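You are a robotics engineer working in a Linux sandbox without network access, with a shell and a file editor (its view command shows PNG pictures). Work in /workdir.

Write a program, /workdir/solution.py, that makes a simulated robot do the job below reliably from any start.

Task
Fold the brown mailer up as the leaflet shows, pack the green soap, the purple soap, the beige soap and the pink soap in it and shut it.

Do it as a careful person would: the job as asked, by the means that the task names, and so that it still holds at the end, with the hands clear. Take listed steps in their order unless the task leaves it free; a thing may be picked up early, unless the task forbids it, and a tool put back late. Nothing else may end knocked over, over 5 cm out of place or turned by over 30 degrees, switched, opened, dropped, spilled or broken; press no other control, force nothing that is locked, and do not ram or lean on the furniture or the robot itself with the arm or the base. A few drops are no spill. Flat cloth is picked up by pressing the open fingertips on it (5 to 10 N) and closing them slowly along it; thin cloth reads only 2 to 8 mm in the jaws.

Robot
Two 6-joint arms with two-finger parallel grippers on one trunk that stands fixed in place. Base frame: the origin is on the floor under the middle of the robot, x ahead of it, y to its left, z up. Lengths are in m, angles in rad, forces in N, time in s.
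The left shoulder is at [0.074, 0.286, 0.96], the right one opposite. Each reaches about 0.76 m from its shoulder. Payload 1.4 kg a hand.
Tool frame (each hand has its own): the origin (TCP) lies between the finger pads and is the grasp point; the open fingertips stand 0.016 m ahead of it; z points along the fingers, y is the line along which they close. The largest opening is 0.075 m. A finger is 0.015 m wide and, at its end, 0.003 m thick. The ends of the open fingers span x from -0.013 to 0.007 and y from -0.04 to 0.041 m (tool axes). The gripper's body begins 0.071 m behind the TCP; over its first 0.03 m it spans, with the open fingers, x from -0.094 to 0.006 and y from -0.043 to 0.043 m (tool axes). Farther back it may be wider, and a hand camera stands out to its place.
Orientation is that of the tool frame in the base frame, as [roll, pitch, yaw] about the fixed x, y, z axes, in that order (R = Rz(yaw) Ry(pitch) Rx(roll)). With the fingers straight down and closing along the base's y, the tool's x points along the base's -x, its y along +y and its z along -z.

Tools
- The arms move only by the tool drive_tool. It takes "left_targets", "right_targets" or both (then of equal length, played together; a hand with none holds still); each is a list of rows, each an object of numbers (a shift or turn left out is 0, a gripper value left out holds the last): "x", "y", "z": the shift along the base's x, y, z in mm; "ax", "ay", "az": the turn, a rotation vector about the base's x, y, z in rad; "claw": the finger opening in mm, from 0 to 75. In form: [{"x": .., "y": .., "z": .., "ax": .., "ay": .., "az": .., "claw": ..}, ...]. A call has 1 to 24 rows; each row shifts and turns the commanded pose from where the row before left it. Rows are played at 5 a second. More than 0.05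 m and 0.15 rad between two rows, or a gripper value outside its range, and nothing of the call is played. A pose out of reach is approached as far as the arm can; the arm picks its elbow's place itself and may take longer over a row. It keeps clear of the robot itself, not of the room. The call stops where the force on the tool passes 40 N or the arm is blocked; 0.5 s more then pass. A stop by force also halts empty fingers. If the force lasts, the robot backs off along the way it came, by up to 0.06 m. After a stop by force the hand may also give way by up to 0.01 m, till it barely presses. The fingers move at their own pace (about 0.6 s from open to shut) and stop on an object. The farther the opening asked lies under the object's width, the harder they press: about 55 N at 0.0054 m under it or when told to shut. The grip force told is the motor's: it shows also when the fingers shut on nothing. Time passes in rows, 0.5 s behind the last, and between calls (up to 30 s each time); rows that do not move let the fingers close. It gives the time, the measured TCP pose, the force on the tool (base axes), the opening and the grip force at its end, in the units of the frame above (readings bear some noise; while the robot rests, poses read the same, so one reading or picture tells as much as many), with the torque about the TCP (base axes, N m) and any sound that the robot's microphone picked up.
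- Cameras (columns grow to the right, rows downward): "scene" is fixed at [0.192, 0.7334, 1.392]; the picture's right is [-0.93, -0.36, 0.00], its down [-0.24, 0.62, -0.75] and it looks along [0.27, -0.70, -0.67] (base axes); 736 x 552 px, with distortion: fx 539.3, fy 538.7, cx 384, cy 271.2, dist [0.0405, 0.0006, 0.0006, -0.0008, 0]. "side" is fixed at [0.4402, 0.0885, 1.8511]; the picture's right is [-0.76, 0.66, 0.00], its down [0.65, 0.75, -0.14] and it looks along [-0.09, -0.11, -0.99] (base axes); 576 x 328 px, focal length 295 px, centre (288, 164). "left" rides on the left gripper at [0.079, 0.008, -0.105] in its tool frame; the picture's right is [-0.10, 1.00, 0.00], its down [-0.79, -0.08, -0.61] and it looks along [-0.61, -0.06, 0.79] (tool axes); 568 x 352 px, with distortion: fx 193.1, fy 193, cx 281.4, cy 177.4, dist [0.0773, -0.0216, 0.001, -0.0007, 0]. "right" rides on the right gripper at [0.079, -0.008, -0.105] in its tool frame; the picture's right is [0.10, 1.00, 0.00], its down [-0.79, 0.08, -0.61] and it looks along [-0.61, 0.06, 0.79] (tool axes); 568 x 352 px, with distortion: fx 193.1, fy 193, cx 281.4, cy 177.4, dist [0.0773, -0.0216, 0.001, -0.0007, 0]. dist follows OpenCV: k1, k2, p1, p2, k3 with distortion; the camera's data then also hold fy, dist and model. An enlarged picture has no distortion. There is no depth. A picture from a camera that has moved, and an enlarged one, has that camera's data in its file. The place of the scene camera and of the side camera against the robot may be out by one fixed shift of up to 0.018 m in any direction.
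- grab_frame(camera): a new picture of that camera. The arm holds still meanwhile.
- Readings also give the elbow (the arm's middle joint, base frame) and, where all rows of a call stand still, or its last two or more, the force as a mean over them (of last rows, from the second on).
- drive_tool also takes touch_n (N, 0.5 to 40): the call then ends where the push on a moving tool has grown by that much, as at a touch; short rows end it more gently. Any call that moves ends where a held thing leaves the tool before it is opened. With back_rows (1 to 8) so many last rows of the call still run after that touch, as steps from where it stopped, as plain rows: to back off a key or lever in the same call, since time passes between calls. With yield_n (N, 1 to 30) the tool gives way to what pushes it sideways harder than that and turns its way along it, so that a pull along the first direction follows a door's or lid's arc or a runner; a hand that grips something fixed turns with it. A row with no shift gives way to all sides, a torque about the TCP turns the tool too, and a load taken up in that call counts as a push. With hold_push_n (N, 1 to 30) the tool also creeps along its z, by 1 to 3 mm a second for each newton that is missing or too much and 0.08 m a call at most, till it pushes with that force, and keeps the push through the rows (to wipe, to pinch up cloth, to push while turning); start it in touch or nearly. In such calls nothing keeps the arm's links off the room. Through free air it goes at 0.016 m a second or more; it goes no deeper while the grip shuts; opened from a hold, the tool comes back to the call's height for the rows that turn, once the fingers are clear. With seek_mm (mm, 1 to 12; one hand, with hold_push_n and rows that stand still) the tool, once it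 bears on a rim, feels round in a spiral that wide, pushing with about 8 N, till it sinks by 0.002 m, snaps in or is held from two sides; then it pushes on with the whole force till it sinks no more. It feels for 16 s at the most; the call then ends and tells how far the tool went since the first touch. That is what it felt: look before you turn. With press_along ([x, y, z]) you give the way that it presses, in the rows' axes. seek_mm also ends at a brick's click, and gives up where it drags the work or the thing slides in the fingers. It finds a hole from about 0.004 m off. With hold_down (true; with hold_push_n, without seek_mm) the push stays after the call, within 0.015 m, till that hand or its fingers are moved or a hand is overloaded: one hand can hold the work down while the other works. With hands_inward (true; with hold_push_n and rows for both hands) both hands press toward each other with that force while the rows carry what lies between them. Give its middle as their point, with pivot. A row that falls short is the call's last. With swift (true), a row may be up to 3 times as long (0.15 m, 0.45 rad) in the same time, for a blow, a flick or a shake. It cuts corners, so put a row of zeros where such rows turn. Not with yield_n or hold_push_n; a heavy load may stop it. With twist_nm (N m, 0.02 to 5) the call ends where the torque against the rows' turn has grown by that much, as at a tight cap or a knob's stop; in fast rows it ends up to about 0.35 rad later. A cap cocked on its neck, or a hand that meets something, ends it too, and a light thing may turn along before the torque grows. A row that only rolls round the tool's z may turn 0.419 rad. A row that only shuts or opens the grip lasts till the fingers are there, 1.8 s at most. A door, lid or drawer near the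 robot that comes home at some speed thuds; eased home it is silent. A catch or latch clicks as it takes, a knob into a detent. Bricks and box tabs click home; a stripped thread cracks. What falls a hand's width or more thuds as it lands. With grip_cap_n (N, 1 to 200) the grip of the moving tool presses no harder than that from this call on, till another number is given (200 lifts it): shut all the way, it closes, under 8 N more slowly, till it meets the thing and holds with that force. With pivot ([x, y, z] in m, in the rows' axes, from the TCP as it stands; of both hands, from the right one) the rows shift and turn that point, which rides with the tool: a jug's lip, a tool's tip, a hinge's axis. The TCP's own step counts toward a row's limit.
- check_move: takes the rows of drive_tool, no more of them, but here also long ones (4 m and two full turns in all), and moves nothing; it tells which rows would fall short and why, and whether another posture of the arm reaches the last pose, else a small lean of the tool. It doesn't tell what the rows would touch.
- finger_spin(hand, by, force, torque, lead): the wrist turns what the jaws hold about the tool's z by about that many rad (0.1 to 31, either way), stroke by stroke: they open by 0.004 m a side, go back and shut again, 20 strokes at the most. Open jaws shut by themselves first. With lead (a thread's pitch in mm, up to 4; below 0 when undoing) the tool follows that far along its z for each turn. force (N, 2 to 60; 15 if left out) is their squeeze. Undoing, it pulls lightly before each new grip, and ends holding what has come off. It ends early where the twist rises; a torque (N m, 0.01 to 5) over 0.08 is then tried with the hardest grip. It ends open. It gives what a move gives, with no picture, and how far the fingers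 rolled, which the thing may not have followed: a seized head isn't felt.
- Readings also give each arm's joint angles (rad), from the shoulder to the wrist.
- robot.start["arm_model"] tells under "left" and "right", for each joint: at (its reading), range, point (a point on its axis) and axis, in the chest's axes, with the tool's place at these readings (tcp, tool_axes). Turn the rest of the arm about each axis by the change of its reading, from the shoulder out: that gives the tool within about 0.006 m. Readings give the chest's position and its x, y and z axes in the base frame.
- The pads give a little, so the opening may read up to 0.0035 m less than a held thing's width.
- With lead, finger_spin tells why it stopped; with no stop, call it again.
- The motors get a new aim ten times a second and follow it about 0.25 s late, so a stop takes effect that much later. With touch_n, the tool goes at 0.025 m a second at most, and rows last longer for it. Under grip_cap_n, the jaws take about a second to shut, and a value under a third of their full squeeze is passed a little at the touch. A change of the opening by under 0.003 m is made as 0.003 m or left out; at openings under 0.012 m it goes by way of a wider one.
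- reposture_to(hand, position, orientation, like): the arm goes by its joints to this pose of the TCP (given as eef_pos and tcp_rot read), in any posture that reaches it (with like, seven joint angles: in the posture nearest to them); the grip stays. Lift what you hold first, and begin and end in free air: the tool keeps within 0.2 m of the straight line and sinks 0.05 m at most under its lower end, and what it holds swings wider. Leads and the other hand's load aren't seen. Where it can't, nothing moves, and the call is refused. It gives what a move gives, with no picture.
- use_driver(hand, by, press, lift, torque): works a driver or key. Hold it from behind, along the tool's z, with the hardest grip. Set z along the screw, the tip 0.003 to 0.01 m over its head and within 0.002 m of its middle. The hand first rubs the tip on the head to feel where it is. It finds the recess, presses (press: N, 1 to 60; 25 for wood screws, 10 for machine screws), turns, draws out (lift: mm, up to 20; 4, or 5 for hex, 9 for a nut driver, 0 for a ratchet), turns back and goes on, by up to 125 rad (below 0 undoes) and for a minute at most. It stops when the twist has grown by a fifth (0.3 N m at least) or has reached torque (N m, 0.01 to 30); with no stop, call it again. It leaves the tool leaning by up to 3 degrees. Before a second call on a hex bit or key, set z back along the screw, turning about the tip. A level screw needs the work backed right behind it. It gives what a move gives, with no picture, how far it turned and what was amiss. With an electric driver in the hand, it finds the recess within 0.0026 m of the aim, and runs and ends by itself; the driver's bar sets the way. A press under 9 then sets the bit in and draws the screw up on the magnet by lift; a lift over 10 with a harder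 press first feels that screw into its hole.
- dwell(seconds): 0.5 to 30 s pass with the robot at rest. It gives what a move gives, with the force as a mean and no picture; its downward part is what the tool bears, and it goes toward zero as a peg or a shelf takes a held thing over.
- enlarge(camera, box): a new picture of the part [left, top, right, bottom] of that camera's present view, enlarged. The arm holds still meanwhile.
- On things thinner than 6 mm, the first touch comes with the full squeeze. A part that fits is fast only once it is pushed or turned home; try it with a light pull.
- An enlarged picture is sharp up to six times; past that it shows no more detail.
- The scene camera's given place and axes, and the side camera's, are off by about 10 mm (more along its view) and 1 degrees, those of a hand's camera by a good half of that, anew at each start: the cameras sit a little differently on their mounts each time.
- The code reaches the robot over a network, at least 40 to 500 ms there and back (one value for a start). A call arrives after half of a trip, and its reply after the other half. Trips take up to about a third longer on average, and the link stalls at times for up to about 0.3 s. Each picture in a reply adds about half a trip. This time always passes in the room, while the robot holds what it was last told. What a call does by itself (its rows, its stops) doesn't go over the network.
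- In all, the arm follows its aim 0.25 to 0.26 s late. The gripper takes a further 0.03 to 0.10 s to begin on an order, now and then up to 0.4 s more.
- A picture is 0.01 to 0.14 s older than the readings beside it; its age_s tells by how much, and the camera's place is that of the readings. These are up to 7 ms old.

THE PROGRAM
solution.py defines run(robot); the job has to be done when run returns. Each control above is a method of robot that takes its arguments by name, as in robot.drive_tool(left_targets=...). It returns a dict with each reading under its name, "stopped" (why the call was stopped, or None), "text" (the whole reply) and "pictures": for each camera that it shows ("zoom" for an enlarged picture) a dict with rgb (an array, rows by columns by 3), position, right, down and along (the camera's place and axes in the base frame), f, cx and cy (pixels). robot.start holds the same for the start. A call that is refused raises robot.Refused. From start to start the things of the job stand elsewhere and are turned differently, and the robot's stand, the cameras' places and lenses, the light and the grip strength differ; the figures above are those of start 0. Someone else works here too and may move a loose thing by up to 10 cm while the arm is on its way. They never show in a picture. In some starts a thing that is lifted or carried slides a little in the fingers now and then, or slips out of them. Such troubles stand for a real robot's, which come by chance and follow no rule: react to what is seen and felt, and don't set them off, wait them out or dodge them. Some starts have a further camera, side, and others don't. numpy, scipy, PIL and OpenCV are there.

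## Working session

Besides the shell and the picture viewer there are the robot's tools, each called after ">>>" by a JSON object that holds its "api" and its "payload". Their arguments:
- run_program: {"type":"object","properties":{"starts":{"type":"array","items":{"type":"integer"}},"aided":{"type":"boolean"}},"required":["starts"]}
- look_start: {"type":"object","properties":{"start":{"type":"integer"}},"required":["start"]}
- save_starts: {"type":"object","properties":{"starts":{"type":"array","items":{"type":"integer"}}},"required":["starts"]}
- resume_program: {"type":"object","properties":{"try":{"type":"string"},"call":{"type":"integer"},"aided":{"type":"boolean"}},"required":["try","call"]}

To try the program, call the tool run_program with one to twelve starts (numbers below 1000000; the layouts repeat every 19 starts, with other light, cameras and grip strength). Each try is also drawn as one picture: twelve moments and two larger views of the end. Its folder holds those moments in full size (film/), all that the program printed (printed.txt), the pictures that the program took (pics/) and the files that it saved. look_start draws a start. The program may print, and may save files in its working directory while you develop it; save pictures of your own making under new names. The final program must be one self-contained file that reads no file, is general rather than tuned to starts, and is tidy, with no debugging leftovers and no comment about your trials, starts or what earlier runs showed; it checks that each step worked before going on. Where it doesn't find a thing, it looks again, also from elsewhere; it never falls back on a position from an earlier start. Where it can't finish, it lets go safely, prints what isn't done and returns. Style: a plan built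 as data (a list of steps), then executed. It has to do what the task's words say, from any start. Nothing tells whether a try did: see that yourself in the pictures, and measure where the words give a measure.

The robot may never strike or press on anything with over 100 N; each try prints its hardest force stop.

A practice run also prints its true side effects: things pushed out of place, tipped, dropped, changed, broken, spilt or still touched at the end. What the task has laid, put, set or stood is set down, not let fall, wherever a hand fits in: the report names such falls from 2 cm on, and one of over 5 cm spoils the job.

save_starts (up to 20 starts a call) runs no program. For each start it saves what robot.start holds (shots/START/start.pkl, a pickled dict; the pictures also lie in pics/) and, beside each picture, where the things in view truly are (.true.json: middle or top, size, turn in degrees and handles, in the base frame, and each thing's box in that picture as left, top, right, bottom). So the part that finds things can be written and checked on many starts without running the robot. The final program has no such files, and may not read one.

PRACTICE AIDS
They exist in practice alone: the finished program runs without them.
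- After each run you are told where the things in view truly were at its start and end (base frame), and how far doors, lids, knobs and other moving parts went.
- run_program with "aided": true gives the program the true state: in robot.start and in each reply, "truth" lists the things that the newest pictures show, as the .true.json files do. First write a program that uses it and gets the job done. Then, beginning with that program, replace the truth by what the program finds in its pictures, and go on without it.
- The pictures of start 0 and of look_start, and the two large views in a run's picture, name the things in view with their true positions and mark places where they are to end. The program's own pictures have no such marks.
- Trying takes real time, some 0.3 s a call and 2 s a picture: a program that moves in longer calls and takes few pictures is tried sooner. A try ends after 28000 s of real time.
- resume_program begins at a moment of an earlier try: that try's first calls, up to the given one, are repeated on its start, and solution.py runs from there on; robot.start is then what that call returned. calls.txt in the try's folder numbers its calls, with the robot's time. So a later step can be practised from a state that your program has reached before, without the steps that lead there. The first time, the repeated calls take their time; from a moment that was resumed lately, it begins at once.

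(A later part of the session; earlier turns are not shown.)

```bash
cd /workdir && cat dev/skills.py
```

```text
# ---------------------------------------------------------------- folding

SET_SHARE, SET_START = 0.57, 10 * DEG
FRONT, BACK, LID, FLAP = (BLANK.index[name] for name in ("front wall", "back wall", "lid", "tuck flap"))
CREASE_STIFFNESS = BLANK.hinged * [1.2 if "wing" in name else 2.1 for name in BLANK.names]


def set_by(rest, angle):
    """Where creases come to rest once they have been bent to the angle."""
    return np.maximum(rest, SET_SHARE * (angle - SET_START))


def moments(rest, folds):
    return CREASE_STIFFNESS * (folds - set_by(rest, folds))


class Spot:
    """A place on a panel's rim (mm, in the flat drawing), to be pushed from behind at a depth from the rim."""

    def __init__(self, x, y, depth=11):
        self.point, self.depth = np.array([x, y, 0]) * MM, depth * MM
        nearest = np.argmin(norm(BLANK.points - self.point) + BLANK.at_root)
        self.panel, self.out = BLANK.owner[nearest], BLANK.normals[nearest]
        outward = BLANK.outward[self.panel]
        self.length = (self.point - BLANK.crease[self.panel]) @ outward
        self.root = frame(axes(EZ, np.cross(EZ, outward)), self.point - self.length * outward)

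    def rim(self, frames):
        """The spot's place, the way out of the panel there, and the way in which it is pushed."""
        T = frames[self.panel]
        return apply(T, self.point), T[:3, :3] @ self.out, T[:3, 2]

    def lever(self, frames, crease):
        """How the spot moves with a crease that carries it."""
        hinges, ways = BLANK.hinges(frames)
        edge, out, _ = self.rim(frames)
        return np.cross(ways[crease], edge - self.depth / 2 * out - hinges[crease])

    def touched(self, frames, turns):
        """Tool poses in which the shut fingers reach past the rim and touch the panel, how squarely they bear,
        and how much they do so with their side instead of their end."""
        edge, out, normal = self.rim(frames)
        along, ahead = np.cross(out, normal), turns[..., 2]
        flat = unit(ahead - (ahead @ along)[..., None] * along)
        on_face = (flat @ normal > 0)[..., None]
        side = np.where(on_face, normal, np.cross(flat, along))
        pose = touching(turns, edge - normal * HALF_CARD + self.depth * np.where(on_face, -out, flat), side, self.depth)
        return pose, side @ normal, finger_reach(turns, normal, 1) - finger_reach(turns, normal, 0)


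class Grip:
    """Where the fingertips lie on a panel that is held by its faces (mm, in the flat drawing), and how they point."""

    def __init__(self, x, y, inward, lean):
        self.tips, self.inward, self.lean = np.array([x, y, 0]) * MM, unit([*inward, 0]), lean
        self.panel = BLANK.panel_at(self.tips)


FRONT_RIM = [Spot(x, -108.3) for x in (25, -25, 56, -56)]
FRONT_GRIPS = [Grip(x, -85, (0, 1), 54) for x in (30, -30, 55, -55)]
EAR_GRIPS = {side: [Grip(s * x, y, (-s, -1.1), 15) for x, y in ((112, 85), (112, 89), (108, 90))] for side, s in SIDES.items()}
FLAP_GRIPS = [Grip(x, 238, (0, -1), 60) for x in (0, 40, -40)]
SIDE_PARTS = {side: [BLANK.index[f"{side} {name}"] for name in ("outer wall", "wall top", "inner wall", "front ear", "back ear")]
              for side in SIDES}
ROLLED = np.array([89.5, 83.5, 96.2, 89.5, 89.5]) * DEG
LOWEST_RIM = 13 * MM
SKID, SKID_WAY = np.array([-5, 0, 16]) * MM, unit([-0.92, 0, -1])
SKID_TURNS = np.array([rot(EZ * way) @ rot(EX * 47 * DEG) @ axes(-EZ, EY) for way in np.arange(-48, 49, 8) * DEG])

# The inner finger's x and z and the opening (mm), and the push outward and upward (N).
ROLL = np.array([(87, 88, 60, -2, 0), (68, 84, 60, -3, -1), (55, 72, 60, -3, -3), (50, 55, 60, -3, -5), (51, 44, 54, -3, -5),
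                 (55, 35, 38, -3, -4), (60, 28, 29, -3, -5), (67, 20, 22, -2, -10), (80, 17, 8, 0, 0)])
# The lid's and the flap's angle (degrees), then the lower finger's y and z (mm); the opening (mm), and the push along y and z (N).
TUCK = np.array([(0, 0, 35, 0, 0), (50, 90, 35, 1.5, -1), (52, 112, 35, 2.5, -1), (60, 112, 35, 2.5, -1), (70, 109, 35, 2.5, -1.5)])
SHUT = np.array([(-64, 52, 44, 1, -1.5), (-67, 36, 50, 0, -2), (-67, 18, 50, 0, -8)])


class Folder(Bench):
    """The jobs by which the hands work the card."""

    def angle(self, name):
        return self.tracker.folds[BLANK.index[name]] / DEG

    def folded(self, angles):
        """The present folds, with these creases at other angles (degrees)."""
        folds = self.tracker.folds.copy()
        folds[[BLANK.index[name] for name in angles]] = np.array(list(angles.values())) * DEG
        return folds

    def expect(self, folds, creases, slid=3 * MM):
        """These creases were worked, and should now stand as in folds."""
        self.tracker.doubt(slid, np.nonzero(self.tracker.folds > 10 * DEG)[0], DEG)
        self.tracker.doubt(0, creases)
        self.tracker.folds[:] = np.where(self.tracker.locked, self.tracker.folds, folds)

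    def land(self, arm):
        """Bear lightly on what lies under the fingertips; gives how much higher it lies than was thought."""
        self.move(arm, arm.aim, -6 * EZ)
        return min(max(arm.miss()[2], -3 * MM), 4 * MM)

    def pinching(self, spot, heel, tilts, widths):
        """One finger stands heel behind the spot's crease, and the hand leans back about it."""
        foot = np.array([0, heel, HALF_CARD])
        above = EZ * (0.015 + spot.length * np.sin(self.tracker.folds[spot.panel]))

        def course(turns):
            poses = [about(foot + 2 * MM * EY, -EX, tilt) @ touching(turns, foot - EY * width / 2, -EZ) for tilt, width in zip(tilts, widths)]
            return self.tracker.box() @ spot.root @ np.array([shifted(poses[0], above), *poses]), -4 * turns[..., 2, 2] - 4
        scene = without(self.mailer_cloud()[BLANK.skin_owner != spot.panel], apply(self.tracker.box() @ spot.root, foot), 0.07)
        return Stroke(course, straddling(EY, -EZ, 35), [scene] * (len(widths) + 1), [widths[0], *widths], press=20)

    def pinch(self, spots, top, setting=0):
        """Take a panel a stretch further toward the angle top, between one finger on its rim and one behind its crease."""
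        rest, panel, length = self.tracker.folds.copy(), spots[0].panel, spots[0].length
        flat, heel = rest[panel] < 8 * DEG, min(46 * MM, 67 * MM - length * np.cos(rest[panel]))
        tilts = np.linspace(-2, 36 if flat else 46, 5) * DEG
        angles = tilts + np.arcsin(np.minimum(np.sin(rest[panel]) + heel / length * np.sin(tilts), max(0.85, np.sin(rest[panel]))))
        if angles[-1] - tilts[-1] > 50 * DEG:
            angles = np.r_[angles, np.linspace(angles[-1], (top if heel > 36 * MM else 130) * DEG, 4)[1:]]
            tilts = np.r_[tilts, [tilts[-1]] * 3]
        across = angles - tilts
        widths = np.where(across < np.pi / 2, heel * np.cos(tilts) + length * np.cos(across), heel * np.sin(angles) / np.sin(np.maximum(across, 1)))
        widths = np.r_[widths[0] + 7 * MM, widths - MM]

        def perform(work):
            self.arrive(work)
            arm, poses = work.arm, work.poses()
            self.move(arm, poses[1], pace=0.008)
            poses = shifted(poses, self.land(arm) * EZ)
            self.move(arm, poses[2], -9 * EZ, claws=widths[1] - 5 * MM * flat, grip_cap_n=9 if flat else 30)
            self.set_claw(arm, arm.claw)
            if flat:
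                self.move(arm, poses[2], -20 * EZ)
                self.set_claw(arm, widths[1] - 14 * MM, grip_cap_n=6)
            self.move(arm, poses[2:], np.outer(np.interp(angles / DEG, [120, 150], [-20, -24]), EZ), claws=None if flat else widths[1:])
            self.probe(arm, 'up')
            if angles[-1] > 135 * DEG and setting:
                self.call("dwell", seconds=setting)
            self.move(arm, poses[:1:-1][1:], -7 * EZ, claws=np.minimum(widths[::-1][1:-1] + 8 * MM, widths[0]))
            self.leave(arm, poses[0], claws=widths[0])
            self.expect(set_by(rest, self.folded({BLANK.names[panel]: angles[-1] / DEG})), [panel], 5 * MM)
        return Job([self.pinching(spot, heel, np.r_[tilts[0], tilts], widths) for spot in spots], perform)

    def gripped(self, grip, states, turns):
        local = frame(turns, grip.tips - turns @ TIP)
        return [self.tracker.frames(folds)[grip.panel] @ local for folds in states]

    def gripping(self, grip, states, press):
        """The stroke that takes a panel by its faces and follows it through these folds."""
        def course(turns):
            poses = self.gripped(grip, states, turns)
            return [backed(poses[0], GRIP_LEAVE), *poses], turns[..., 2] @ grip.inward
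        held = [self.mailer_cloud(folds)[BLANK.skin_owner != grip.panel] for folds in states]
        openings = [GRIP_OPENING] * 2 + [4 * MM] * (len(held) - 1)
        return Stroke(course, straddling(EZ, grip.inward, grip.lean, 3), [self.mailer_cloud(), *held], openings, grip, press)

    def grip(self, grips):
        """Hold the mailer down by a panel's faces."""
        def perform(work):
            self.grasp(work)
            self.move(work.arm, work.arm.aim, -HOLDING_PUSH * EZ)
        return Job([self.gripping(grip, [self.tracker.folds], HOLDING_PUSH) for grip in grips], perform)

    def twist(self, grips, name, angle, press, keep=False):
        """Bend a crease by a grip on a panel that it carries, while the hand bears down more and more."""
        def perform(work):
            self.grasp(work)
            arm, grip, before, bent = work.arm, work.stroke.about, self.tracker.folds.copy(), self.folded({name: angle})
            self.move(arm, self.gripped(grip, np.linspace(before, bent, 12), work.turn), np.linspace(0, -press, 12)[:, None] * EZ)
            self.probe(arm, 'twisted')
            left = bent if keep else set_by(before, bent)
            arm.way_out = backed(self.gripped(grip, [left], work.turn)[0], GRIP_LEAVE)
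            if not keep:
                self.move(arm, self.gripped(grip, np.linspace(bent, left, 8), work.turn), np.linspace(-press, -2, 8)[:, None] * EZ)
            self.expect(left, np.nonzero(BLANK.carries[:, grip.panel])[0], 5 * MM)
        keys = np.linspace(self.tracker.folds, self.folded({name: angle}), 3)
        return Job([self.gripping(grip, keys, press) for grip in grips], perform)

    def pressing(self, x, y, opening):
        """The stroke that stands the fingertips on the flat card, to both sides of the place x, y (mm)."""
        place = np.array([x * MM, y * MM, HALF_CARD])

        def course(turns):
            pose = self.tracker.box() @ touching(turns, place, -EZ)
            feet = np.abs(place) + np.abs(turns[..., 1]) * opening / 2
            return [shifted(backed(pose, 0.012), 0.012 * EZ), pose], np.where((feet[..., 0] < 0.08) & (feet[..., 1] < 0.1), -turns[..., 2, 2], -9)
        turns = np.vstack([straddling(rot(EZ * way) @ EX, -EZ, 45, 15) for way in np.arange(0, 180, 15) * DEG])
        cloud = self.mailer_cloud()
        return Stroke(course, turns, [cloud[cloud[:, 2] > TABLE + 4 * MM]] * 2, [opening] * 2, None, HOLDING_PUSH)

    def press(self, places, opening):
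        """Hold the flat card down with the fingertips."""
        def perform(work):
            self.arrive(work)
            self.move(work.arm, work.poses()[1], pace=0.008)
            self.move(work.arm, shifted(work.arm.aim, self.land(work.arm) * EZ), -HOLDING_PUSH * EZ)
        return Job([self.pressing(x, y, opening) for x, y in places], perform)

    def pushing(self, spot, states, merit=0):
        """The stroke that pushes a panel at the spot through these folds."""
        low = spot.rim(self.tracker.frames(states[0]))[0][2] < TABLE + 0.02

        def course(turns):
            turns = self.tracker.box()[:3, :3] @ turns
            poses, square, sidelong = zip(*(spot.touched(self.tracker.frames(folds), turns) for folds in states))
            _, out, normal = spot.rim(self.tracker.frames(states[0]))
            back = 0.025 * unit(out * [1, 1, 0]) + 0.02 * EZ if low else -0.014 * normal - (0.008 + spot.depth / 2) * turns[..., 2]
            return [shifted(poses[0], back), *poses], merit + 2 - 3 * np.mean(sidelong, 0) - 9 * (np.min(square, 0) < 0.6)
        scenes = [without(self.mailer_cloud(folds), spot.rim(self.tracker.frames(folds))[0], spot.depth + 0.009) for folds in states]
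        return Stroke(course, TURNS, scenes[:1] + scenes, [0] * (len(scenes) + 1), spot)

    def push(self, work, crease, states, rest=None):
        """Lead the pushing hand through these folds, after the hand that holds the mailer if that gives way."""
        arm, spot, holder = work.arm, work.stroke.about, self.other(work.arm)
        poses, forces = [], []
        for folds in states:
            frames = self.tracker.frames(folds)
            lever, normal = spot.lever(frames, crease), spot.rim(frames)[2]
            poses.append(spot.touched(frames, self.tracker.box()[:3, :3] @ work.turn)[0])
            forces.append(normal * (0 if rest is None else moments(rest, folds)[crease] / max(lever @ normal, 0.02)))
        self.move(arm, shifted(np.array(poses), holder.gave()), forces, pace=0.008)
        arm.aim = shifted(poses[-1], holder.gave())
        self.settle(arm, 2 * (rest is not None), 2 * MM)

    def set_against(self, work):
        """Bring the pushing fingers up to their spot, or under it while the holding hand lifts the mailer."""
        arm, holder, spot = work.arm, self.other(work.arm), work.stroke.about
        edge, out, normal = spot.rim(self.tracker.frames())
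        if edge[2] > TABLE + 0.02:
            return self.move(arm, shifted(work.poses()[1], -4 * MM * normal), pace=0.008, settle=3, within=1.5 * MM)
        held, push, lying = holder.aim, holder.force, edge[2] < TABLE + LOWEST_RIM
        if lying:
            self.move(holder, [held, shifted(held, 0.04 * EZ)])
        self.move(arm, shifted(work.poses()[1], 0.018 * unit(out * [1, 1, 0])), pace=0.008, settle=2)
        self.move(arm, work.poses()[1], pace=0.008, settle=1)
        if lying:
            self.move(holder, [held, held], [0 * EZ, push])

    def bend(self, name, spots, angle, hold, setting=0):
        """Push the named crease to the angle, at one of the spots, and let it spring back against the hand."""
        crease, before, frames = BLANK.index[name], self.tracker.folds.copy(), self.tracker.frames()
        lacking = max(TABLE + LOWEST_RIM - spots[0].rim(frames)[0][2], 0)
        start = self.folded({name: (before[crease] + lacking / norm(spots[0].lever(frames, crease))) / DEG})
        keys = np.linspace(start, self.folded({name: angle}), 2 + int((angle - start[crease] / DEG) / 30))

        def perform(work):
            self.arrive(work)
            self.set_against(work)
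            self.probe(work.arm, f'set miss{work.arm.miss() / MM}')
            for a, b in zip(keys, keys[1:]):
                self.push(work, crease, np.linspace(a, b, 4)[1:], before)
            self.probe(work.arm, f'bent miss{work.arm.miss() / MM} holder{self.other(work.arm).gave() / MM}')
            if setting:
                self.call("dwell", seconds=setting)
            rest = set_by(before, keys[-1])
            self.push(work, crease, np.linspace(keys[-1], rest, 6)[1:])
            self.leave(work.arm, self.pushing(work.stroke.about, [rest]).course(work.turn)[0][0])
            self.expect(rest, [crease])
        return Job([self.pushing(spot, keys, -0.2 * k) for k, spot in enumerate(spots)], perform, hold)

    def rolling(self, side, y, folds):
        """The stroke that pushes a side wall up, rolls its inner wall over and squeezes the two together."""
        s, outer = SIDES[side], folds[SIDE_PARTS[side][0]]
        rising = [(93 + 108 * np.cos(a), 108 * np.sin(a) - 20, 60) for a in np.linspace(outer, 85 * DEG, 3)]
        path = np.array([np.add(rising[0], (14, 0, 0)), *rising, *ROLL[:, :3]]) * MM

        def course(turns):
            return [self.tracker.box() @ touching(turns, np.array([s * (x + opening / 2), y * MM, z]), -EZ) for x, z, opening in path], -turns[..., 2, 2]
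        cloud, own = self.mailer_cloud(folds), np.isin(BLANK.skin_owner, SIDE_PARTS[side])
        return Stroke(course, straddling(EX, -EZ, 45), [cloud] + [cloud[~own]] * (len(path) - 1), list(path[:, 2]))

    def roll(self, side):
        """Roll a side wall in over its ears, while the other hand keeps the back wall up or the mailer down."""
        def perform(work):
            self.arrive(work)
            arm, poses, openings = work.arm, work.poses(), work.stroke.openings
            outward = self.tracker.box()[:3, 0] * SIDES[side]
            pushes = np.vstack([[[0, 0], [0, 0], [-1, 0], [-1.5, 0]], ROLL[:, 3:]]) @ [outward, EZ]
            arm.way_out = shifted(backed(poses[-1], 0.06), 0.03 * EZ)
            self.heard.clear()
            for a, b in ((1, 5), (5, 8), (8, 11), (11, 12)):
                self.move(arm, poses[a:b], pushes[a:b], pace=0.008, claws=openings[a:b], grip_cap_n=CARD_GRIP)
                self.probe(arm, 'roll')
            for lean in (5, 7, 9, 11):
                self.move(arm, poses[-1], claws=3 * MM)
                self.set_claw(arm, 3 * MM)
                self.probe(arm, 'squeezed')
                arm.aim = arm.pose()
                self.move(arm, arm.aim, lean * (outward - EZ))
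                self.set_claw(arm, 12 * MM)
                self.probe(arm, 'eased')
                if self.heard.count("click") >= 2:
                    break
            self.move(arm, arm.aim, claws=0.022)
            self.leave(arm, backed(arm.aim, 0.06))
            self.expect(self.folded(dict(zip(np.take(BLANK.names, SIDE_PARTS[side]), ROLLED / DEG))), SIDE_PARTS[side])
        stands = self.angle("back wall") > 80
        hold = self.grip(FRONT_GRIPS) if stands else self.twist(EAR_GRIPS[OTHER[side]], "back wall", 92, 12, keep=True)
        return Job([self.rolling(side, y, self.folded({"back wall": 90})) for y in (-20, -5, 10)], perform, hold)

    def skidding(self, spot, states, beyond):
        """The stroke that bears down on the spot with the sloping side of the shut fingers, which reach beyond it."""
        above = self.mailer_cloud()[:, 2].max() - spot.rim(self.tracker.frames(states[0]))[0][2] + 0.015

        def course(turns):
            merit, turns = 3 * turns[..., 1, 2], self.tracker.box()[:3, :3] @ turns
            poses = [frame(turns, spot.rim(self.tracker.frames(folds))[0] - turns @ (SKID + beyond * SKID_WAY)) for folds in states]
            return [shifted(poses[0], above * EZ), *poses], merit
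        scenes = [self.mailer_cloud(folds)[~BLANK.carries[LID, BLANK.skin_owner]] for folds in states]
        return Stroke(course, SKID_TURNS, [self.mailer_cloud(), *scenes], [0] * (len(states) + 1), press=10)

    def skid(self, name, spot, angle, beyond, presses, setting):
        """Fold the named crease by bearing down on the spot, so that the table takes the push."""
        keys = np.linspace(self.tracker.folds, self.folded({name: angle}), len(presses))

        def perform(work):
            self.arrive(work)
            arm, poses, rest = work.arm, work.poses(), set_by(keys[0], keys[-1])
            self.move(arm, shifted(poses[1], 3 * MM * EZ), pace=0.008, settle=2, within=1.5 * MM)
            self.move(arm, poses[1:], np.outer(presses, -EZ), pace=0.008, settle=2, within=2 * MM)
            self.call("dwell", seconds=setting)
            self.probe(arm, f'set miss{arm.miss() / MM}')
            back = self.skidding(spot, np.linspace(rest, keys[-1], 3), beyond).course(work.turn)[0]
            self.leave(arm, [back[2], back[1], shifted(back[1], 0.03 * EZ)])
            self.expect(rest, [LID, FLAP], 5 * MM)
        return Job([self.skidding(spot, keys, beyond)], perform)

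    def back_up(self):
        """Stand the fingertips against the back wall, just under the lid's hinge."""
        def perform(work):
            self.arrive(work)
            self.move(work.arm, work.poses()[1], pace=0.006, settle=1)
        return Job([self.pushing(Spot(0, 108.3, 10), [self.tracker.folds])], perform)

    def tuck(self):
        """The lower of the parted fingers pushes the flap in behind the front wall, the upper one takes the lid down."""
        inward, across = unit([0, 1, -1]), unit([0, 1, 1])
        keys = [np.maximum(self.tracker.folds, self.folded({"lid": lid, "tuck flap": flap})) for lid, flap in TUCK[:, :2]]
        tips = [apply(BLANK.frames(np.eye(4), folds)[FLAP], (0, 0.249, -HALF_CARD)) for folds in keys]
        tips = [tips[0] - 0.02 * inward, *tips, *(SHUT[:, :2] * MM @ [EY, EZ])]
        rows = np.vstack([TUCK[:1], TUCK, SHUT])
        openings = rows[:, 2] * MM

        def course(turns):
            poses = [self.tracker.box() @ touching(turns, tip + across * opening / 2, inward) for tip, opening in zip(tips, openings)]
            return poses, 2 * turns[..., 2] @ inward

        def perform(work):
            self.arrive(work)
            arm, holder = work.arm, self.other(work.arm)
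            for pose, push, opening in list(zip(work.poses(), rows[:, 3:] @ self.tracker.box()[:3, 1:3].T, openings))[1:]:
                self.move(arm, shifted(pose, holder.gave()), push, pace=0.008, claws=opening)
                arm.aim = shifted(pose, holder.gave())
                self.settle(arm, 2 * (push[2] > -5), 2 * MM)
                self.probe(arm, f'miss{arm.miss() / MM} holder{holder.gave() / MM}')
            self.call("dwell", seconds=5)
            self.leave(arm, [arm.aim, shifted(arm.aim, 0.06 * EZ)])
            self.expect(self.folded({"lid": 90, "tuck flap": 89}), [LID, FLAP], 5 * MM)
        stroke = Stroke(course, straddling(across, inward, 35), [self.mailer_cloud()] + [NOTHING] * (len(tips) - 1), list(openings))
        return Job([stroke], perform, self.back_up())
```

```bash
cd /workdir && cat dev/debug.py dev/e0.py dev/fake.py dev/lib.py dev/ed.py; grep -n "def calibrate" -A28 /tmp/dev_066/skills.py; grep -n "def carrying" -A50 /tmp/dev_066/skills.py
```

```text
# ================================================================ DEV ONLY
import pickle, base64, zlib, time, traceback, copy
from PIL import Image
np.set_printoptions(suppress=True, linewidth=200, precision=1)
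class DBG: fresh = {}; calls = 0; truth = {}; pics = 0; time = 0; verbose = 1; folds = {}; place = None; cams = {}; grip = {}
def short(n): return ''.join(w[0] for w in n.split()) + {'wall top': 'T', 'wing': 'g', 'lid': 'id'}.get(n.split(' ', 1)[-1], '')
_call = Driver.call
def call(self, tool, **kw):
    r = _call(self, tool, **kw); DBG.calls += 1; DBG.time = r.get('time', DBG.time)
    for t in r.get('truth') or []:
        DBG.truth[t['name']] = t
    if tool != 'grab_frame': DBG.fresh = {}
    DBG.fresh.update({t['name'][13:].replace('lid wing', 'wing'): t['now'] for t in r.get('truth') or [] if 'now' in t})
    for k, v in r.items():
        if tool != 'check_move' and ((k == 'stopped' and v) or any(w in k for w in ('reach', 'sound', 'hear', 'short', 'micro'))): print(f'   !! c{DBG.calls} {k}: {str(v)[:110]}')
    DBG.reply = r; DBG.grip.update({h: r[h + '_grasp_force'] for h in HANDS if h + '_grasp_force' in r})
    if r.get('stopped'): print('   ', [(h[0], apply(a.pose(), TIP) / MM, r[h + '_ft_force']) for h, a in self.arms.items()])
    for h, a in self.arms.items():
        if tool == 'drive_tool' and h + '_targets' in kw and norm(r[h + '_ft_force']) > 27: print(f'   ! c{DBG.calls} {h} ft', r[h + '_ft_force'], 'mine', a.effort(), 'q', a.q, 'tau', (a.order - a.q) * STIFFNESS)
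    return r
Driver.call = call
def snapshot(b):
    t = b.tracker
    return copy.deepcopy(dict(arms={h: dict(a.__dict__, load=a.load and tuple(a.load), holds=a.holds and tuple(getattr(a.holds, 'tips', (0,)))) for h, a in b.arms.items()}, tracker={k: v for k, v in t.__dict__.items() if k != 'arms'}))
def restore(b, s):
    for h, a in b.arms.items():
        a.card_tint = a.load = None; a.__dict__.update(copy.deepcopy(s['arms'][h]))
        if a.load: a.load = Load(*a.load)
        if a.holds: a.holds = ([g for g in ALL_GRIPS if tuple(g.tips) == a.holds] + [True])[0]; a.__dict__.setdefault('anchor', apply(a.reading, TIP))
    b.tracker.locked = np.arange(17) == 0; b.tracker.__dict__.update(copy.deepcopy(s['tracker'])); b.tracker.adopt(b.tracker.state)
_shoot = Bench.shoot
def shoot(self, arm):
    v = _shoot(self, arm); DBG.pics += 1; r = DBG.reply
    name = f'c{DBG.calls:04d}_{arm.hand}'
    pickle.dump(dict(pic={k: x for k, x in r['pictures'][arm.hand].items() if k != 'rgb'}, rgb=cv2.imencode('.png', r['pictures'][arm.hand]['rgb'])[1], hand=arm.hand, state=snapshot(self), truth=r.get('truth'), r={k: x for k, x in r.items() if k not in ('pictures', 'truth')}), open(name + '.pkl', 'wb'))
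    return v
Bench.shoot = shoot
def folds_text(b):
    o = ''
    for i, n in enumerate(BLANK.names):
        a, t = b.tracker.folds[i] / DEG, DBG.fresh.get(n)
        if i and (abs(a - DBG.folds.get(n, (0, 0))[0]) > 1.5 or (t is not None and abs(t - DBG.folds.get(n, (0, 0))[1]) > 1.5)):
            o += f' {short(n)}={a:.0f}' + (f'({t:.0f})' if t is not None else ''); DBG.folds[n] = (a, t if t is not None else a)
    m = DBG.truth.get('brown mailer')
    if m:
        p = (round(m['centre'][0] * 1e3), round(m['centre'][1] * 1e3), round(m['centre'][2] * 1e3), round(m['yaw']), m['tilt'])
        if p != DBG.place: o += f' M{p} est{b.tracker.place * [1e3, 1e3, 1 / DEG]}'
        DBG.place = p
    return o
_update = Tracker.update
def update(self, sights, creases=()):
    arm = sights[-1].arm
    if len(sights) > 1: pickle.dump(list(creases), open(f'g{DBG.calls:04d}.pkl', 'wb'))
    p0 = apply(inv(self.box()) @ arm.pose(), TIP); q = _update(self, sights, creases); p1 = apply(inv(self.box()) @ arm.pose(), TIP)
    if DBG.verbose or not q: print(f'  c{DBG.calls} ' + ('survey' if len(sights) > 1 else f'look {arm.hand[0]}') + f' {self.share:.2f} d{norm(p1 - p0) / MM:.1f}' + folds_text(DBG.bench))
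    return q
Tracker.update = update
def describe(b, c):
    R = b.tracker.box()[:3, :3].T @ c.poses()[0][:3, :3]
    return f'{c.arm.hand[0]} s{c.score:.1f} z{np.round(R[:, 2] * 10).astype(int)} x{np.round(R[:, 0] * 10).astype(int)}'
_arrive = Bench.arrive
def arrive(self, c, *a, **k):
    if DBG.verbose: print(f'  c{DBG.calls} arrive', describe(self, c))
    return _arrive(self, c, *a, **k)
Bench.arrive = arrive
def probe(b, arm, tag=''):
    b.shoot(arm); T = inv(b.tracker.box()) @ arm.pose()
    print(f'  c{DBG.calls} probe {tag} tip{apply(T, TIP) / MM} z{T[:3, 2] * 10} w{arm.opening / MM:.1f} g{DBG.grip.get(arm.hand, 0):.0f} F{b.tracker.box()[:3, :3].T @ arm.effort()}' + folds_text(b))
Bench.probe = probe
_settle = Driver.settle
def settle(self, arm, times, within=MM):
    o = ''
    for _ in range(times):
        if norm(arm.miss()) > within: o += str(np.round(arm.miss() / MM).astype(int)); _settle(self, arm, 1, within)
    if o and DBG.verbose > 1: print('     settle', o, np.round(arm.miss() / MM).astype(int))
Driver.settle = settle
def zoom(b, tag, cam='scene', half=0.16, p=None):
    if cam not in DBG.cams: DBG.cams[cam] = b.call('grab_frame', camera=cam)['pictures'][cam]
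    c = DBG.cams[cam]; d = (b.tracker.box()[:3, 3] + [0, 0, 0.05] if p is None else p) - c['position']; z = d @ c['along']
    u = c['cx'] + c['f'] * d @ c['right'] / z; v = c['cy'] + c['f'] * d @ c['down'] / z; H, W = c['rgb'].shape[:2]; h = half * c['f'] / z; w = h * W / H
    r = b.call('enlarge', camera=cam, box=[int(max(0, u - w)), int(max(0, v - h)), int(min(W, u + w)), int(min(H, v + h))])
    Image.fromarray(r['pictures']['zoom']['rgb']).save(f'z{DBG.calls:04d}_{tag}.png'); print(f'  c{DBG.calls} zoom {tag}' + folds_text(b))
def save_state(b, k):
    s = snapshot(b)
    s['bench'] = {n: v for n, v in b.__dict__.items() if n not in ('robot', 'arms', 'tracker', 'holder')}
    s['calls'] = DBG.calls; s['step'] = k
    pickle.dump(s, open(f'state{k:02d}.pkl', 'wb'))
def run(robot):
    if STATE:
        b = BENCH.__new__(BENCH); b.robot = robot; b.heard = []; b.arms = {h: Arm.__new__(Arm) for h in HANDS}; b.tracker = Tracker.__new__(Tracker); b.tracker.arms = b.arms; b.fixed, b.tray, b.soaps, b.packed = NOTHING, None, dict.fromkeys(SOAP_TINTS), set()
    else: b = BENCH(robot)
    DBG.bench = b; first = 0; t0 = time.time(); DBG.fresh = {}
    for t in robot.start.get('truth') or []: DBG.truth[t['name']] = t
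    if STATE:
        s = pickle.loads(zlib.decompress(base64.b64decode(STATE))); restore(b, s); b.__dict__.update(s['bench']); first = s['step']; DBG.calls = s['calls']
    for k, step in list(enumerate(STEPS))[first:]:
        save_state(b, k); print(f'== {k} c{DBG.calls} t{DBG.time:.0f} real{time.time() - t0:.0f} cpu{time.process_time():.0f}', step[0].__name__, *[x for x in step[1:] if not isinstance(x, list)])
        try:
            step[0](b, *step[1:])
            if step[0].__name__ not in NO_SURVEY: b.survey()
        except Exception:
            print('\n'.join(l[:130] for l in traceback.format_exc().splitlines() if l.strip()[:1] not in '~^')[-700:]); break
    else: save_state(b, len(STEPS))
    print(f'== end c{DBG.calls} t{DBG.time:.0f} real{time.time() - t0:.0f}')
BENCH=Packer
def setup(b):
    m=DBG.truth['brown mailer']; b.tracker.place[:]=m['centre'][0],m['centre'][1],m['yaw']*DEG
    b.calibrate()
def up(b,spots,rest,top,setting=0):
    for k in range(7):
        if b.tracker.folds[spots[0].panel]>rest*DEG: break
        b.pinch(spots,top*DEG,setting); b.survey()
def bend(b,name,spots,angle,lift=None): b.bend(name,[Spot(*s) for s in spots],angle*DEG,b.front_holds(),lift and lift*MM)
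def ear(b,s): up(b,[Spot(s*136,77)],74,145)
FRONTWALL=(up,FRONT_RIM,82,148,12)
def go(b,x,y,yaw):
    for k in range(4):
        d=np.array([x,y,yaw*DEG])-b.tracker.place; n=int(max(norm(d[:2])/0.03,abs(d[2])/(10*DEG))+0.5)
        if n<1: break
        b.carry([b.tracker.place+d*(i+1)/n for i in range(n)]); b.survey()
def back(b,keep=False,side=('left','right')): b.twist(sum([EAR_GRIPS[s] for s in side],[]),[({'back wall':45},5),({'back wall':92},12)],keep=keep)
def fear(b,s): bend(b,s+' front ear',[(SIDES[s]*124,-98)],135)
def outer(b,s): bend(b,s+' outer wall',[(SIDES[s]*195.3,y) for y in (-45,-10)],88,40)
def fix(b,**k):
    for n,a in k.items():
        i=[j for j,m in enumerate(BLANK.names) if ''.join(w[0] for w in m.split())==n][0]; b.tracker.folds[i]=a*DEG
def earholds(b,side): return b.holds(EAR_GRIPS[side])
def roll1(b,side): b.roll(side,earholds(b,OTHER[side]))
def roll2(b,side): b.roll(side,b.front_holds())
def wing(b,s,angle=160): b.bend(s+' wing',[Spot(SIDES[s]*120.7,y,14) for y in (172,180)],angle*DEG,b.holds(FLAP_GRIPS),setting=3)
def flap(b,angle=80,lid=55,back=16): b.twist(FLAP_GRIPS,[({'tuck flap':angle,'lid':5},6),({'tuck flap':back,'lid':lid},2)])
NO_SURVEY=('up','ear','go','keep')
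def keep(b,side): back(b,True,(side,))
def lockwalls(b):
    for side in SIDES: b.tracker.lock([BLANK.index[f'{side} {n}'] for n in SIDE_PARTS],np.array([89.5,83.5,96.2,89.5,89.5])*DEG)
    b.tracker.lock([FRONT,BACK],np.array([89.5,90])*DEG)
def flap(b,angle=122): b.bend('tuck flap',[Spot(x,264.6,12) for x in (0,25,-25)],angle*DEG,b.holds(LID_GRIPS))
def lower(b,lid=52,flap=32): b.twist(FLAP_GRIPS,[({'tuck flap':flap,'lid':lid},3)])
def flaps(b):
    for k in range(3):
        if b.tracker.folds[FLAP]>57*DEG: break
        flap(b); b.survey()
    else: raise Trouble('flap')
NO_SURVEY+=('flaps',)
def flap2(b,angle=90,lid=52,back=25): b.twist(FLAP_GRIPS,[({'tuck flap':30,'lid':-3},8),({'tuck flap':angle,'lid':-3},14),({'tuck flap':50,'lid':0},6),({'tuck flap':back,'lid':lid},2)])
def things(b):
    t=DBG.truth; so=[t[n] for n in SOAP_TINTS]
    mid=np.mean([s['centre'] for s in so],0); yaw=np.angle(np.mean([np.exp(1j*s['yaw']*DEG) for s in so]))
    b.tray=(np.abs((MAP-mid)@rot(EZ*yaw))[...,:2]<(0.085,0.08)).all(-1); b.fixed=fence(b.tray,[0.008])
    b.seek('green soap'); b.note_soaps(b.sight(b.arms['right']),list(SOAP_TINTS))
def pack(b,n):
    n+=' soap'
    for k in range(4):
        if n in b.packed: break
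        try: b.pack(n)
        except Trouble as e: print('   TROUBLE',e)
    t=DBG.truth.get(n); m=DBG.truth['brown mailer']; M=on_table(*m['centre'][:2],m['yaw']*DEG)
    print('   packed',n in b.packed,'true',apply(inv(M),t['centre'])/MM,wrapped(t['yaw']-m['yaw'],180),'seen',apply(inv(b.tracker.box()),b.soaps[n][:3,3])/MM)
NO_SURVEY+=('things','pack')
def wings(b,s):
    for k in range(3):
        if b.tracker.folds[BLANK.index[s+' wing']]>78*DEG: break
        wing(b,s,145); b.survey()
NO_SURVEY+=('wings',)
def crease(b,top=125): b.twist(FLAP_GRIPS,[({'tuck flap':20,'lid':-12},8),({'tuck flap':50,'lid':-21},12),({'tuck flap':90,'lid':-27},15),({'tuck flap':top,'lid':-31},17)],setting=3)
def kink(b): b.twist(FLAP_GRIPS,[({'tuck flap':50},8)])
def skid(b): b.crease_flap()
def lowerlid(b): b.lower_lid()
def tuck(b): b.tuck()
# offline dry run: perfect arms, folds follow the first guess
import sys,os,time; sys.path.insert(0,'/workdir/dev'); os.environ.setdefault('MODS','kin cam blank body arm track table bench skills pack')
from lib import *
import copy,json,traceback
np.set_printoptions(precision=1)
exec(open('/workdir/dev/e0.py').read())
class Fake(BENCH):
    quiet=False
    def play(self,arm,orders,claws,**o):
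        if 1:
            arm.order=orders[-1]; arm.claw=float(np.clip(np.ravel(claws)[-1],0,0.075)); arm.opening=max(arm.claw,0.0017)
            q=arm.solve(arm.aim); arm.q=q-arm.give(q,arm.order); arm.reading=chain(arm.hand,arm.q)[0]
        self.rows=getattr(self,'rows',0)+len(orders)+5; self.heard=['click']*2
    def call(self,*a,**k): return {}
    def probe(self,*a): pass
    def look(self,arm): pass
    def sight(self,arm):
        T=arm.pose()@arm.mount
        if not self.quiet: print('   sight',arm.hand[0],T[:3,3]/MM,'ray',arm.pose()[:3,:3]@LINE_OF_SIGHT*10,'x',arm.pose()[:3,0]*10)
    def arrive(self,c,*a,**k):
        R=self.tracker.box()[:3,:3].T@c.poses()[0][:3,:3]; p=apply(inv(self.tracker.box())@c.poses()[1],TIP)
        if not self.quiet: print(f'   {c.arm.hand[0]} s{c.score:.1f} z{np.round(R[:,2]*10).astype(int)} x{np.round(R[:,0]*10).astype(int)} at{np.round(p/MM).astype(int)}')
        return super().arrive(c,*a,**k)
def fake(run,step):
    s=pickle.load(open(sorted(glob.glob(f'/workdir/runs/{run}*'))[0]+f'/state{step:02d}.pkl','rb'))
    b=Fake.__new__(Fake); b.heard=[]; b.arms={h:Arm.__new__(Arm) for h in HANDS}; b.tracker=Tracker.__new__(Tracker); b.tracker.arms=b.arms
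    for h,a in b.arms.items():
        a.load=None; a.__dict__.update(s['arms'][h])
        if a.holds: a.holds=([g for g in ALL_GRIPS if tuple(g.tips)==a.holds]+[True])[0]; a.__dict__.setdefault('anchor',apply(a.reading,TIP))
    b.tracker.locked=np.arange(17)==0; b.tracker.update=lambda *a: True; b.tracker.__dict__.update(s['tracker']); b.tracker.adopt(b.tracker.state); b.fixed,b.tray,b.soaps,b.packed=NOTHING,None,dict.fromkeys(SOAP_TINTS),set(); b.__dict__.update(s['bench']); return b
def why(b,strokes,other=None):
    for st in strokes:
        poses,merit=st.course(st.turns); poses=np.array(poses); ok=np.nonzero(merit>-5)[0]
        if len(ok)>600: ok=ok[np.argsort(-merit[ok])[:600]]
        poses=poses[:,ok]; o=f'{getattr(st.about,"point",getattr(st.about,"tips",np.zeros(3)))[:2]/MM} n{len(ok)}'
        for arm in b.arms.values():
            free=leeway(arm.solve(poses)).min(0)>0.07
            tr=trunk_gap(apply(arm.strained(poses[1:],-st.press*EZ),shape(st.openings[-1]).hull)).min((0,2))>0.025
            cl=np.array([clearance(arm,at,op,np.vstack([sc,b.things]+([] if other is None else [other]))) for at,op,sc in zip(poses,st.openings,st.scenes)])
            m=free&tr
            o+=f' | {arm.hand[0]} reach{free.sum()} +trunk{m.sum()} clear{(cl.min(0)>=1).sum()} best{cl.min(0).max():.1f} both{(m&(cl.min(0)>=1)).sum()}'+(f' {cl[:,m][:,cl[:,m].min(0).argmax()]}' if m.any() else '')
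        print(o)
import sys,glob,pickle,numpy as np,cv2,os
from PIL import Image
from scipy.optimize import least_squares
from scipy import ndimage
np.set_printoptions(suppress=True,linewidth=200,precision=2)
for _f in os.environ.get('MODS','kin cam').split(): exec(compile(open(f'/workdir/dev/{_f}.py').read(),f'/workdir/dev/{_f}.py','exec'))
rad,deg=np.radians,np.degrees
def load(f):
    d=pickle.load(open(f[:-4]+'.pkl','rb')); d['pic']['rgb']=np.array(Image.open(f[:-4]+'.png').convert('RGB')); d['name']=f; return d
def reading(r,h): return frame(Rot.from_euler('xyz',r[h+'_tcp_rot']).as_matrix(),r[h+'_eef_pos'])
def montage(ims,out='/tmp/m.png',cols=3):
    h=max(i.shape[0] for i in ims); w=max(i.shape[1] for i in ims); W=np.zeros((h*((len(ims)+cols-1)//cols),w*cols,3),np.uint8)
    for k,i in enumerate(ims): W[k//cols*h:k//cols*h+i.shape[0],k%cols*w:k%cols*w+i.shape[1]]=np.clip(i,0,255)
    Image.fromarray(W).save(out)
def shot(f):
    d=pickle.load(open(f,'rb')); d['pic']['rgb']=cv2.imdecode(d['rgb'],1); return d
def sub(f,*pairs):
    f='/workdir/dev/'+f; s=open(f).read()
    for a,b in zip(pairs[::2],pairs[1::2]):
        assert a in s,(f,a)
        s=s.replace(a,b)
    open(f,'w').write(s)
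def between(f,a,b,new):
    f='/workdir/dev/'+f; s=open(f).read(); i=s.index(a); j=s.index(b,i+1) if b else len(s)
    open(f,'w').write(s[:i]+new+s[j:])
83:    def calibrate(self):
84-        """Find where each hand's camera sits."""
85-        for arm, side in zip(self.arms.values(), (1, -1)):
86-            self.restart(arm)
87-            self.move(arm, frame(axes(-EZ, -EX), (0.4, 0.24 * side, 0.93)), pace=0.03)
88-            shots = []
89-            for opening in (0.075, 0.05, 0.025):
90-                self.set_claw(arm, opening)
91-                shots.append((self.shoot(arm), arm.opening))
92-            arm.mount, share = find_mount(MOUNTS[arm.hand], shots)
93-            if share < 0.6:
94-                raise Trouble(f"the {arm.hand} camera doesn't show its fingers")
95-
96-    def folded(self, name, angle):
97-        folds = self.tracker.folds.copy()
98-        folds[BLANK.index[name]] = angle
99-        return folds
100-
101-    def expect(self, folds, creases, slid=3 * MM):
102-        """These creases were worked, and should now stand as in folds."""
103-        self.tracker.doubt(slid, np.nonzero(self.tracker.folds > 10 * DEG)[0], DEG)
104-        self.tracker.doubt(0, creases)
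105-        self.tracker.folds[:] = np.where(self.tracker.locked, self.tracker.folds, folds)
106-
107-    def pinching(self, spot, heel, tilts, widths):
108-        """One finger stands heel behind the spot's crease, and the hand leans back about it."""
109-        foot = np.array([0, heel, HALF_CARD])
110-        above = EZ * (0.015 + spot.length * np.sin(self.tracker.folds[spot.panel]))
111-
217:    def carrying(self, hold, places):
218-        """A hold on the mailer that goes on to take it through these places."""
219-        motions = [on_table(*place) @ inv(self.tracker.box()) for place in places]
220-
221-        def course(turns):
222-            poses, merit = hold.course(turns)
223-            return [*poses, *(motion @ poses[-1] for motion in motions)], merit
224-        return hold._replace(course=course, scenes=hold.scenes + [NOTHING] * len(places), openings=hold.openings + hold.openings[-1:] * len(places))
225-
226-    def carry(self, places):
227-        """Slide the mailer along the places, as far as one hand can take it."""
228-        self.let_go()
229-        gripped = self.tracker.folds[FRONT] > 60 * DEG
230-        holds = self.front_holds() if gripped else [self.pressing(x, y) for x, y in ((0, 10), (-40, 0), (40, 0))]
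231-        for count in range(len(places), 0, -1):
232-            found = [self.best(arm, [self.carrying(hold, places[:count]) for hold in holds]) for arm in self.arms.values()]
233-            if any(found):
234-                break
235-        else:
236-            raise Trouble("no hand can move the mailer")
237-        work = max(filter(None, found), key=lambda choice: choice.score)
238-        arm, before = work.arm, self.tracker.place.copy()
239-        self.arrive(work)
240-        if gripped:
241-            self.grasp(work)
242-        else:
243-            self.move(arm, work.poses()[1], pace=0.008)
244-            self.move(arm, shifted(arm.aim, self.land(arm) * EZ), -HOLDING_PUSH * EZ)
245-        held = inv(self.tracker.box()) @ arm.aim
246-        self.move(arm, [on_table(*place) @ held for place in places[:count]], arm.force)
247-        self.tracker.place[:] = places[count - 1]
248-        self.move(arm, arm.aim)
249-        self.withdraw(arm)
250-        self.expect(self.tracker.folds, [], 6 * MM)
251-
252-    def pushing(self, spot, states, merit=0, press=0):
253-        """The stroke that pushes a panel at the spot through these folds."""
254-        edge, out, normal = spot.rim(self.tracker.frames(states[0]))
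255-
256-        def course(turns):
257-            turns = self.tracker.box()[:3, :3] @ turns
258-            poses, square, sidelong = zip(*(spot.touched(self.tracker.frames(folds), turns) for folds in states))
259-            _, out, normal = spot.rim(self.tracker.frames(states[0]))
260-            back = 0.025 * out + 0.02 * EZ if edge[2] < TABLE + 0.013 else -0.014 * normal - (0.008 + spot.depth / 2) * turns[..., 2]
261-            return [shifted(poses[0], back), *poses], merit + 2 - 3 * np.mean(sidelong, 0) - 9 * (np.min(square, 0) < 0.6)
262-        scenes = [without(self.mailer_cloud(folds), spot.rim(self.tracker.frames(folds))[0], spot.depth + 0.009) for folds in states]
263-        return Stroke(course, TURNS, scenes[:1] + scenes, [0] * (len(scenes) + 1), spot, press)
264-
265-    def set_against(self, work):
266-        """Bring the pushing fingers up to their spot, from just short of it."""
267-        normal = work.stroke.about.rim(self.tracker.frames())[2]
```

```bash
cd /workdir && cat /tmp/s.py /tmp/t.py; ls runs | tail -22; cat runs/061*/printed.txt | head -40; ls runs/061_start13 | head -30
```

```text
import sys,os,json,copy,time; sys.path.insert(0,'/workdir/dev'); os.environ.setdefault('MODS','kin cam blank body arm track table')
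from lib import *
NOTHING=np.array([[0,0,-9.]]); ims=[]; np.set_printoptions(precision=1)
def sights_of(fs,arms,tr):
    out=[]
    for f in fs:
        d=shot(f)
        for h in HANDS:
            keep={k:getattr(arms[h],k) for k in ('errors','card_tint') if hasattr(arms[h],k)}; arms[h].__dict__.update(copy.deepcopy(d['state']['arms'][h])); arms[h].__dict__.update(keep); arms[h].load=None
        out.append(Sight(arms[d['hand']],View(d['pic']),arms[OTHER[d['hand']]]))
    return out,d
for s in (0,1,6,7,12,13,15):
    fs=sorted(glob.glob(f'runs/061_start{s}/c0*.pkl')); arms={h:Arm.__new__(Arm) for h in HANDS}
    sights_of(fs[5:6],arms,None); tr=Tracker(arms); t0=time.time()
    S,d=sights_of(fs[8:10],arms,tr); tr.place[:]=find_blank(S); p0=tr.place.copy(); ok=tr.update(S); sh=tr.share
    m=[x for x in d['truth'] if x['name']=='brown mailer'][0]; true=np.r_[m['centre'][:2],m['yaw']*DEG]
    B,_=sights_of(fs[6:8],arms,tr); ok2=tr.update(B)
    print(s,'blank',(p0-true)*[1e3,1e3,1/DEG],(tr.place-true)*[1e3,1e3,1/DEG],f'{sh:.2f} {tr.share:.2f}',[np.round(x.card_tint-x.arm.card_tint,2).tolist() for x in S],f'{time.time()-t0:.1f}s')
    edge=BLANK.cloud(tr.frames())[:,0].min(); leaf=find_leaflet(B,edge); tray=find_tray(S+B)
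    im=np.zeros((*MAP.shape[:2],3),np.float32)
    for x in (S[1],S[0],B[1],B[0]):
        a,seen=from_above(x,x.view.rgb); im[seen]=a[seen]
    W,d=sights_of(fs[10:11],arms,tr); tray2=find_tray(W)
    for mk,c in ((leaf,(255,0,0)),(tray,(0,0,255)),(tray2,(255,255,0))): im[mk&~ndimage.binary_erosion(mk)]=c
    im[int((edge-0.05)/MAP_CELL),::3]=(0,255,0); ims.append(cv2.resize(im[::-1,::-1],None,fx=1.45,fy=1.45))
    truth={x['name']:x for x in d['truth']}; o='   '; poses={}; t0=time.time()
    for n in SOAP_TINTS:
        P=poses[n]=find_soap(W[0],n,None)
        o+=f' {n[:3]} '+('None' if P is None else f"{(P[:2,3]-truth[n]['centre'][:2])/MM} {wrapped(yaw_of(P)-truth[n]['yaw']*DEG,np.pi)/DEG:.0f} q{fit_soap(W[0],n,P,0*NEARBY)[1]:.2f}")
    for k,n in ((11,'green soap'),(12,'beige soap')):
        C,_=sights_of(fs[k:k+1],arms,tr)
        if poses[n] is not None:
            P,q=fit_soap(C[0],n,poses[n],NEARBY); o+=" | None" if P is None else f" | {(P[:3,3]-truth[n]['centre'])/MM} {wrapped(yaw_of(P)-truth[n]['yaw']*DEG,np.pi)/DEG:.0f} q{q:.2f}"
    print(o,f'{time.time()-t0:.1f}s')
montage(ims,cols=4)
exec(open('/workdir/dev/fake.py').read())
b=fake('055',6); b.quiet=True
def truth(s):
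    t={}
    for f in glob.glob(f'/workdir/shots/{s}/**/*.true.json',recursive=True):
        j=json.load(open(f)); j=j if isinstance(j,list) else j.get('things',j)
        t.update({x['name']:x for x in j})
    return t
if __name__=='__main__':
  t=truth(11); print({k:(v.get('centre'),v.get('yaw')) for k,v in t.items() if 'soap' in k or 'tray' in k})
  for n in SOAP_TINTS: b.soaps[n]=frame(rot(EZ*t[n]['yaw']*DEG),t[n]['centre'])
  for yaw in (-90,-40):
    b.tracker.place[:]=0.42,0.08,yaw*DEG
    for n in ('green soap','beige soap'): why(b,b.packings(n)[:4])
051_start11
052_start11
053_start11
054_start11
055_start11
056_start11
057_start11
058_start11
059_start11
060_start11
061_start0
061_start1
061_start12
061_start13
061_start15
061_start6
061_start7
062_start11
063_start11
064_start11
065_start11
066_start11
== 0 c0 t0 real0 cpu1 explore
leeway 0.6835152042936663
leeway 0.6281857079150552
== end c38 t45 real35
== 0 c0 t0 real0 cpu1 explore
leeway 0.360025902855309
leeway 0.27070960055412263
== end c38 t48 real38
== 0 c0 t0 real0 cpu1 explore
leeway 0.31081047399768735
leeway 0.39655150410921847
== end c38 t58 real43
== 0 c0 t0 real0 cpu1 explore
leeway 0.4871625911413817
leeway 0.40195904278875383
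== end c38 t51 real39
== 0 c0 t0 real0 cpu1 explore
leeway 0.5699321131712664
leeway 0.7976463515792376
== end c38 t44 real34
== 0 c0 t0 real0 cpu1 explore
leeway 0.3862849153926903
leeway 0.4805979140479275
== end c38 t46 real35
== 0 c0 t0 real0 cpu1 explore
leeway 0.5281756206727092
leeway 0.6845981087584905
== end c36 t44 real34
c0004_left.pkl
c0006_left.pkl
c0008_left.pkl
c0012_right.pkl
c0014_right.pkl
c0016_right.pkl
c0019_left.pkl
c0020_right.pkl
c0023_left.pkl
c0024_right.pkl
c0028_right.pkl
c0032_right.pkl
c0037_right.pkl
calls.txt
film
film.png
pics
printed.txt
scene.pkl
solution.py
state00.pkl
state01.pkl
```

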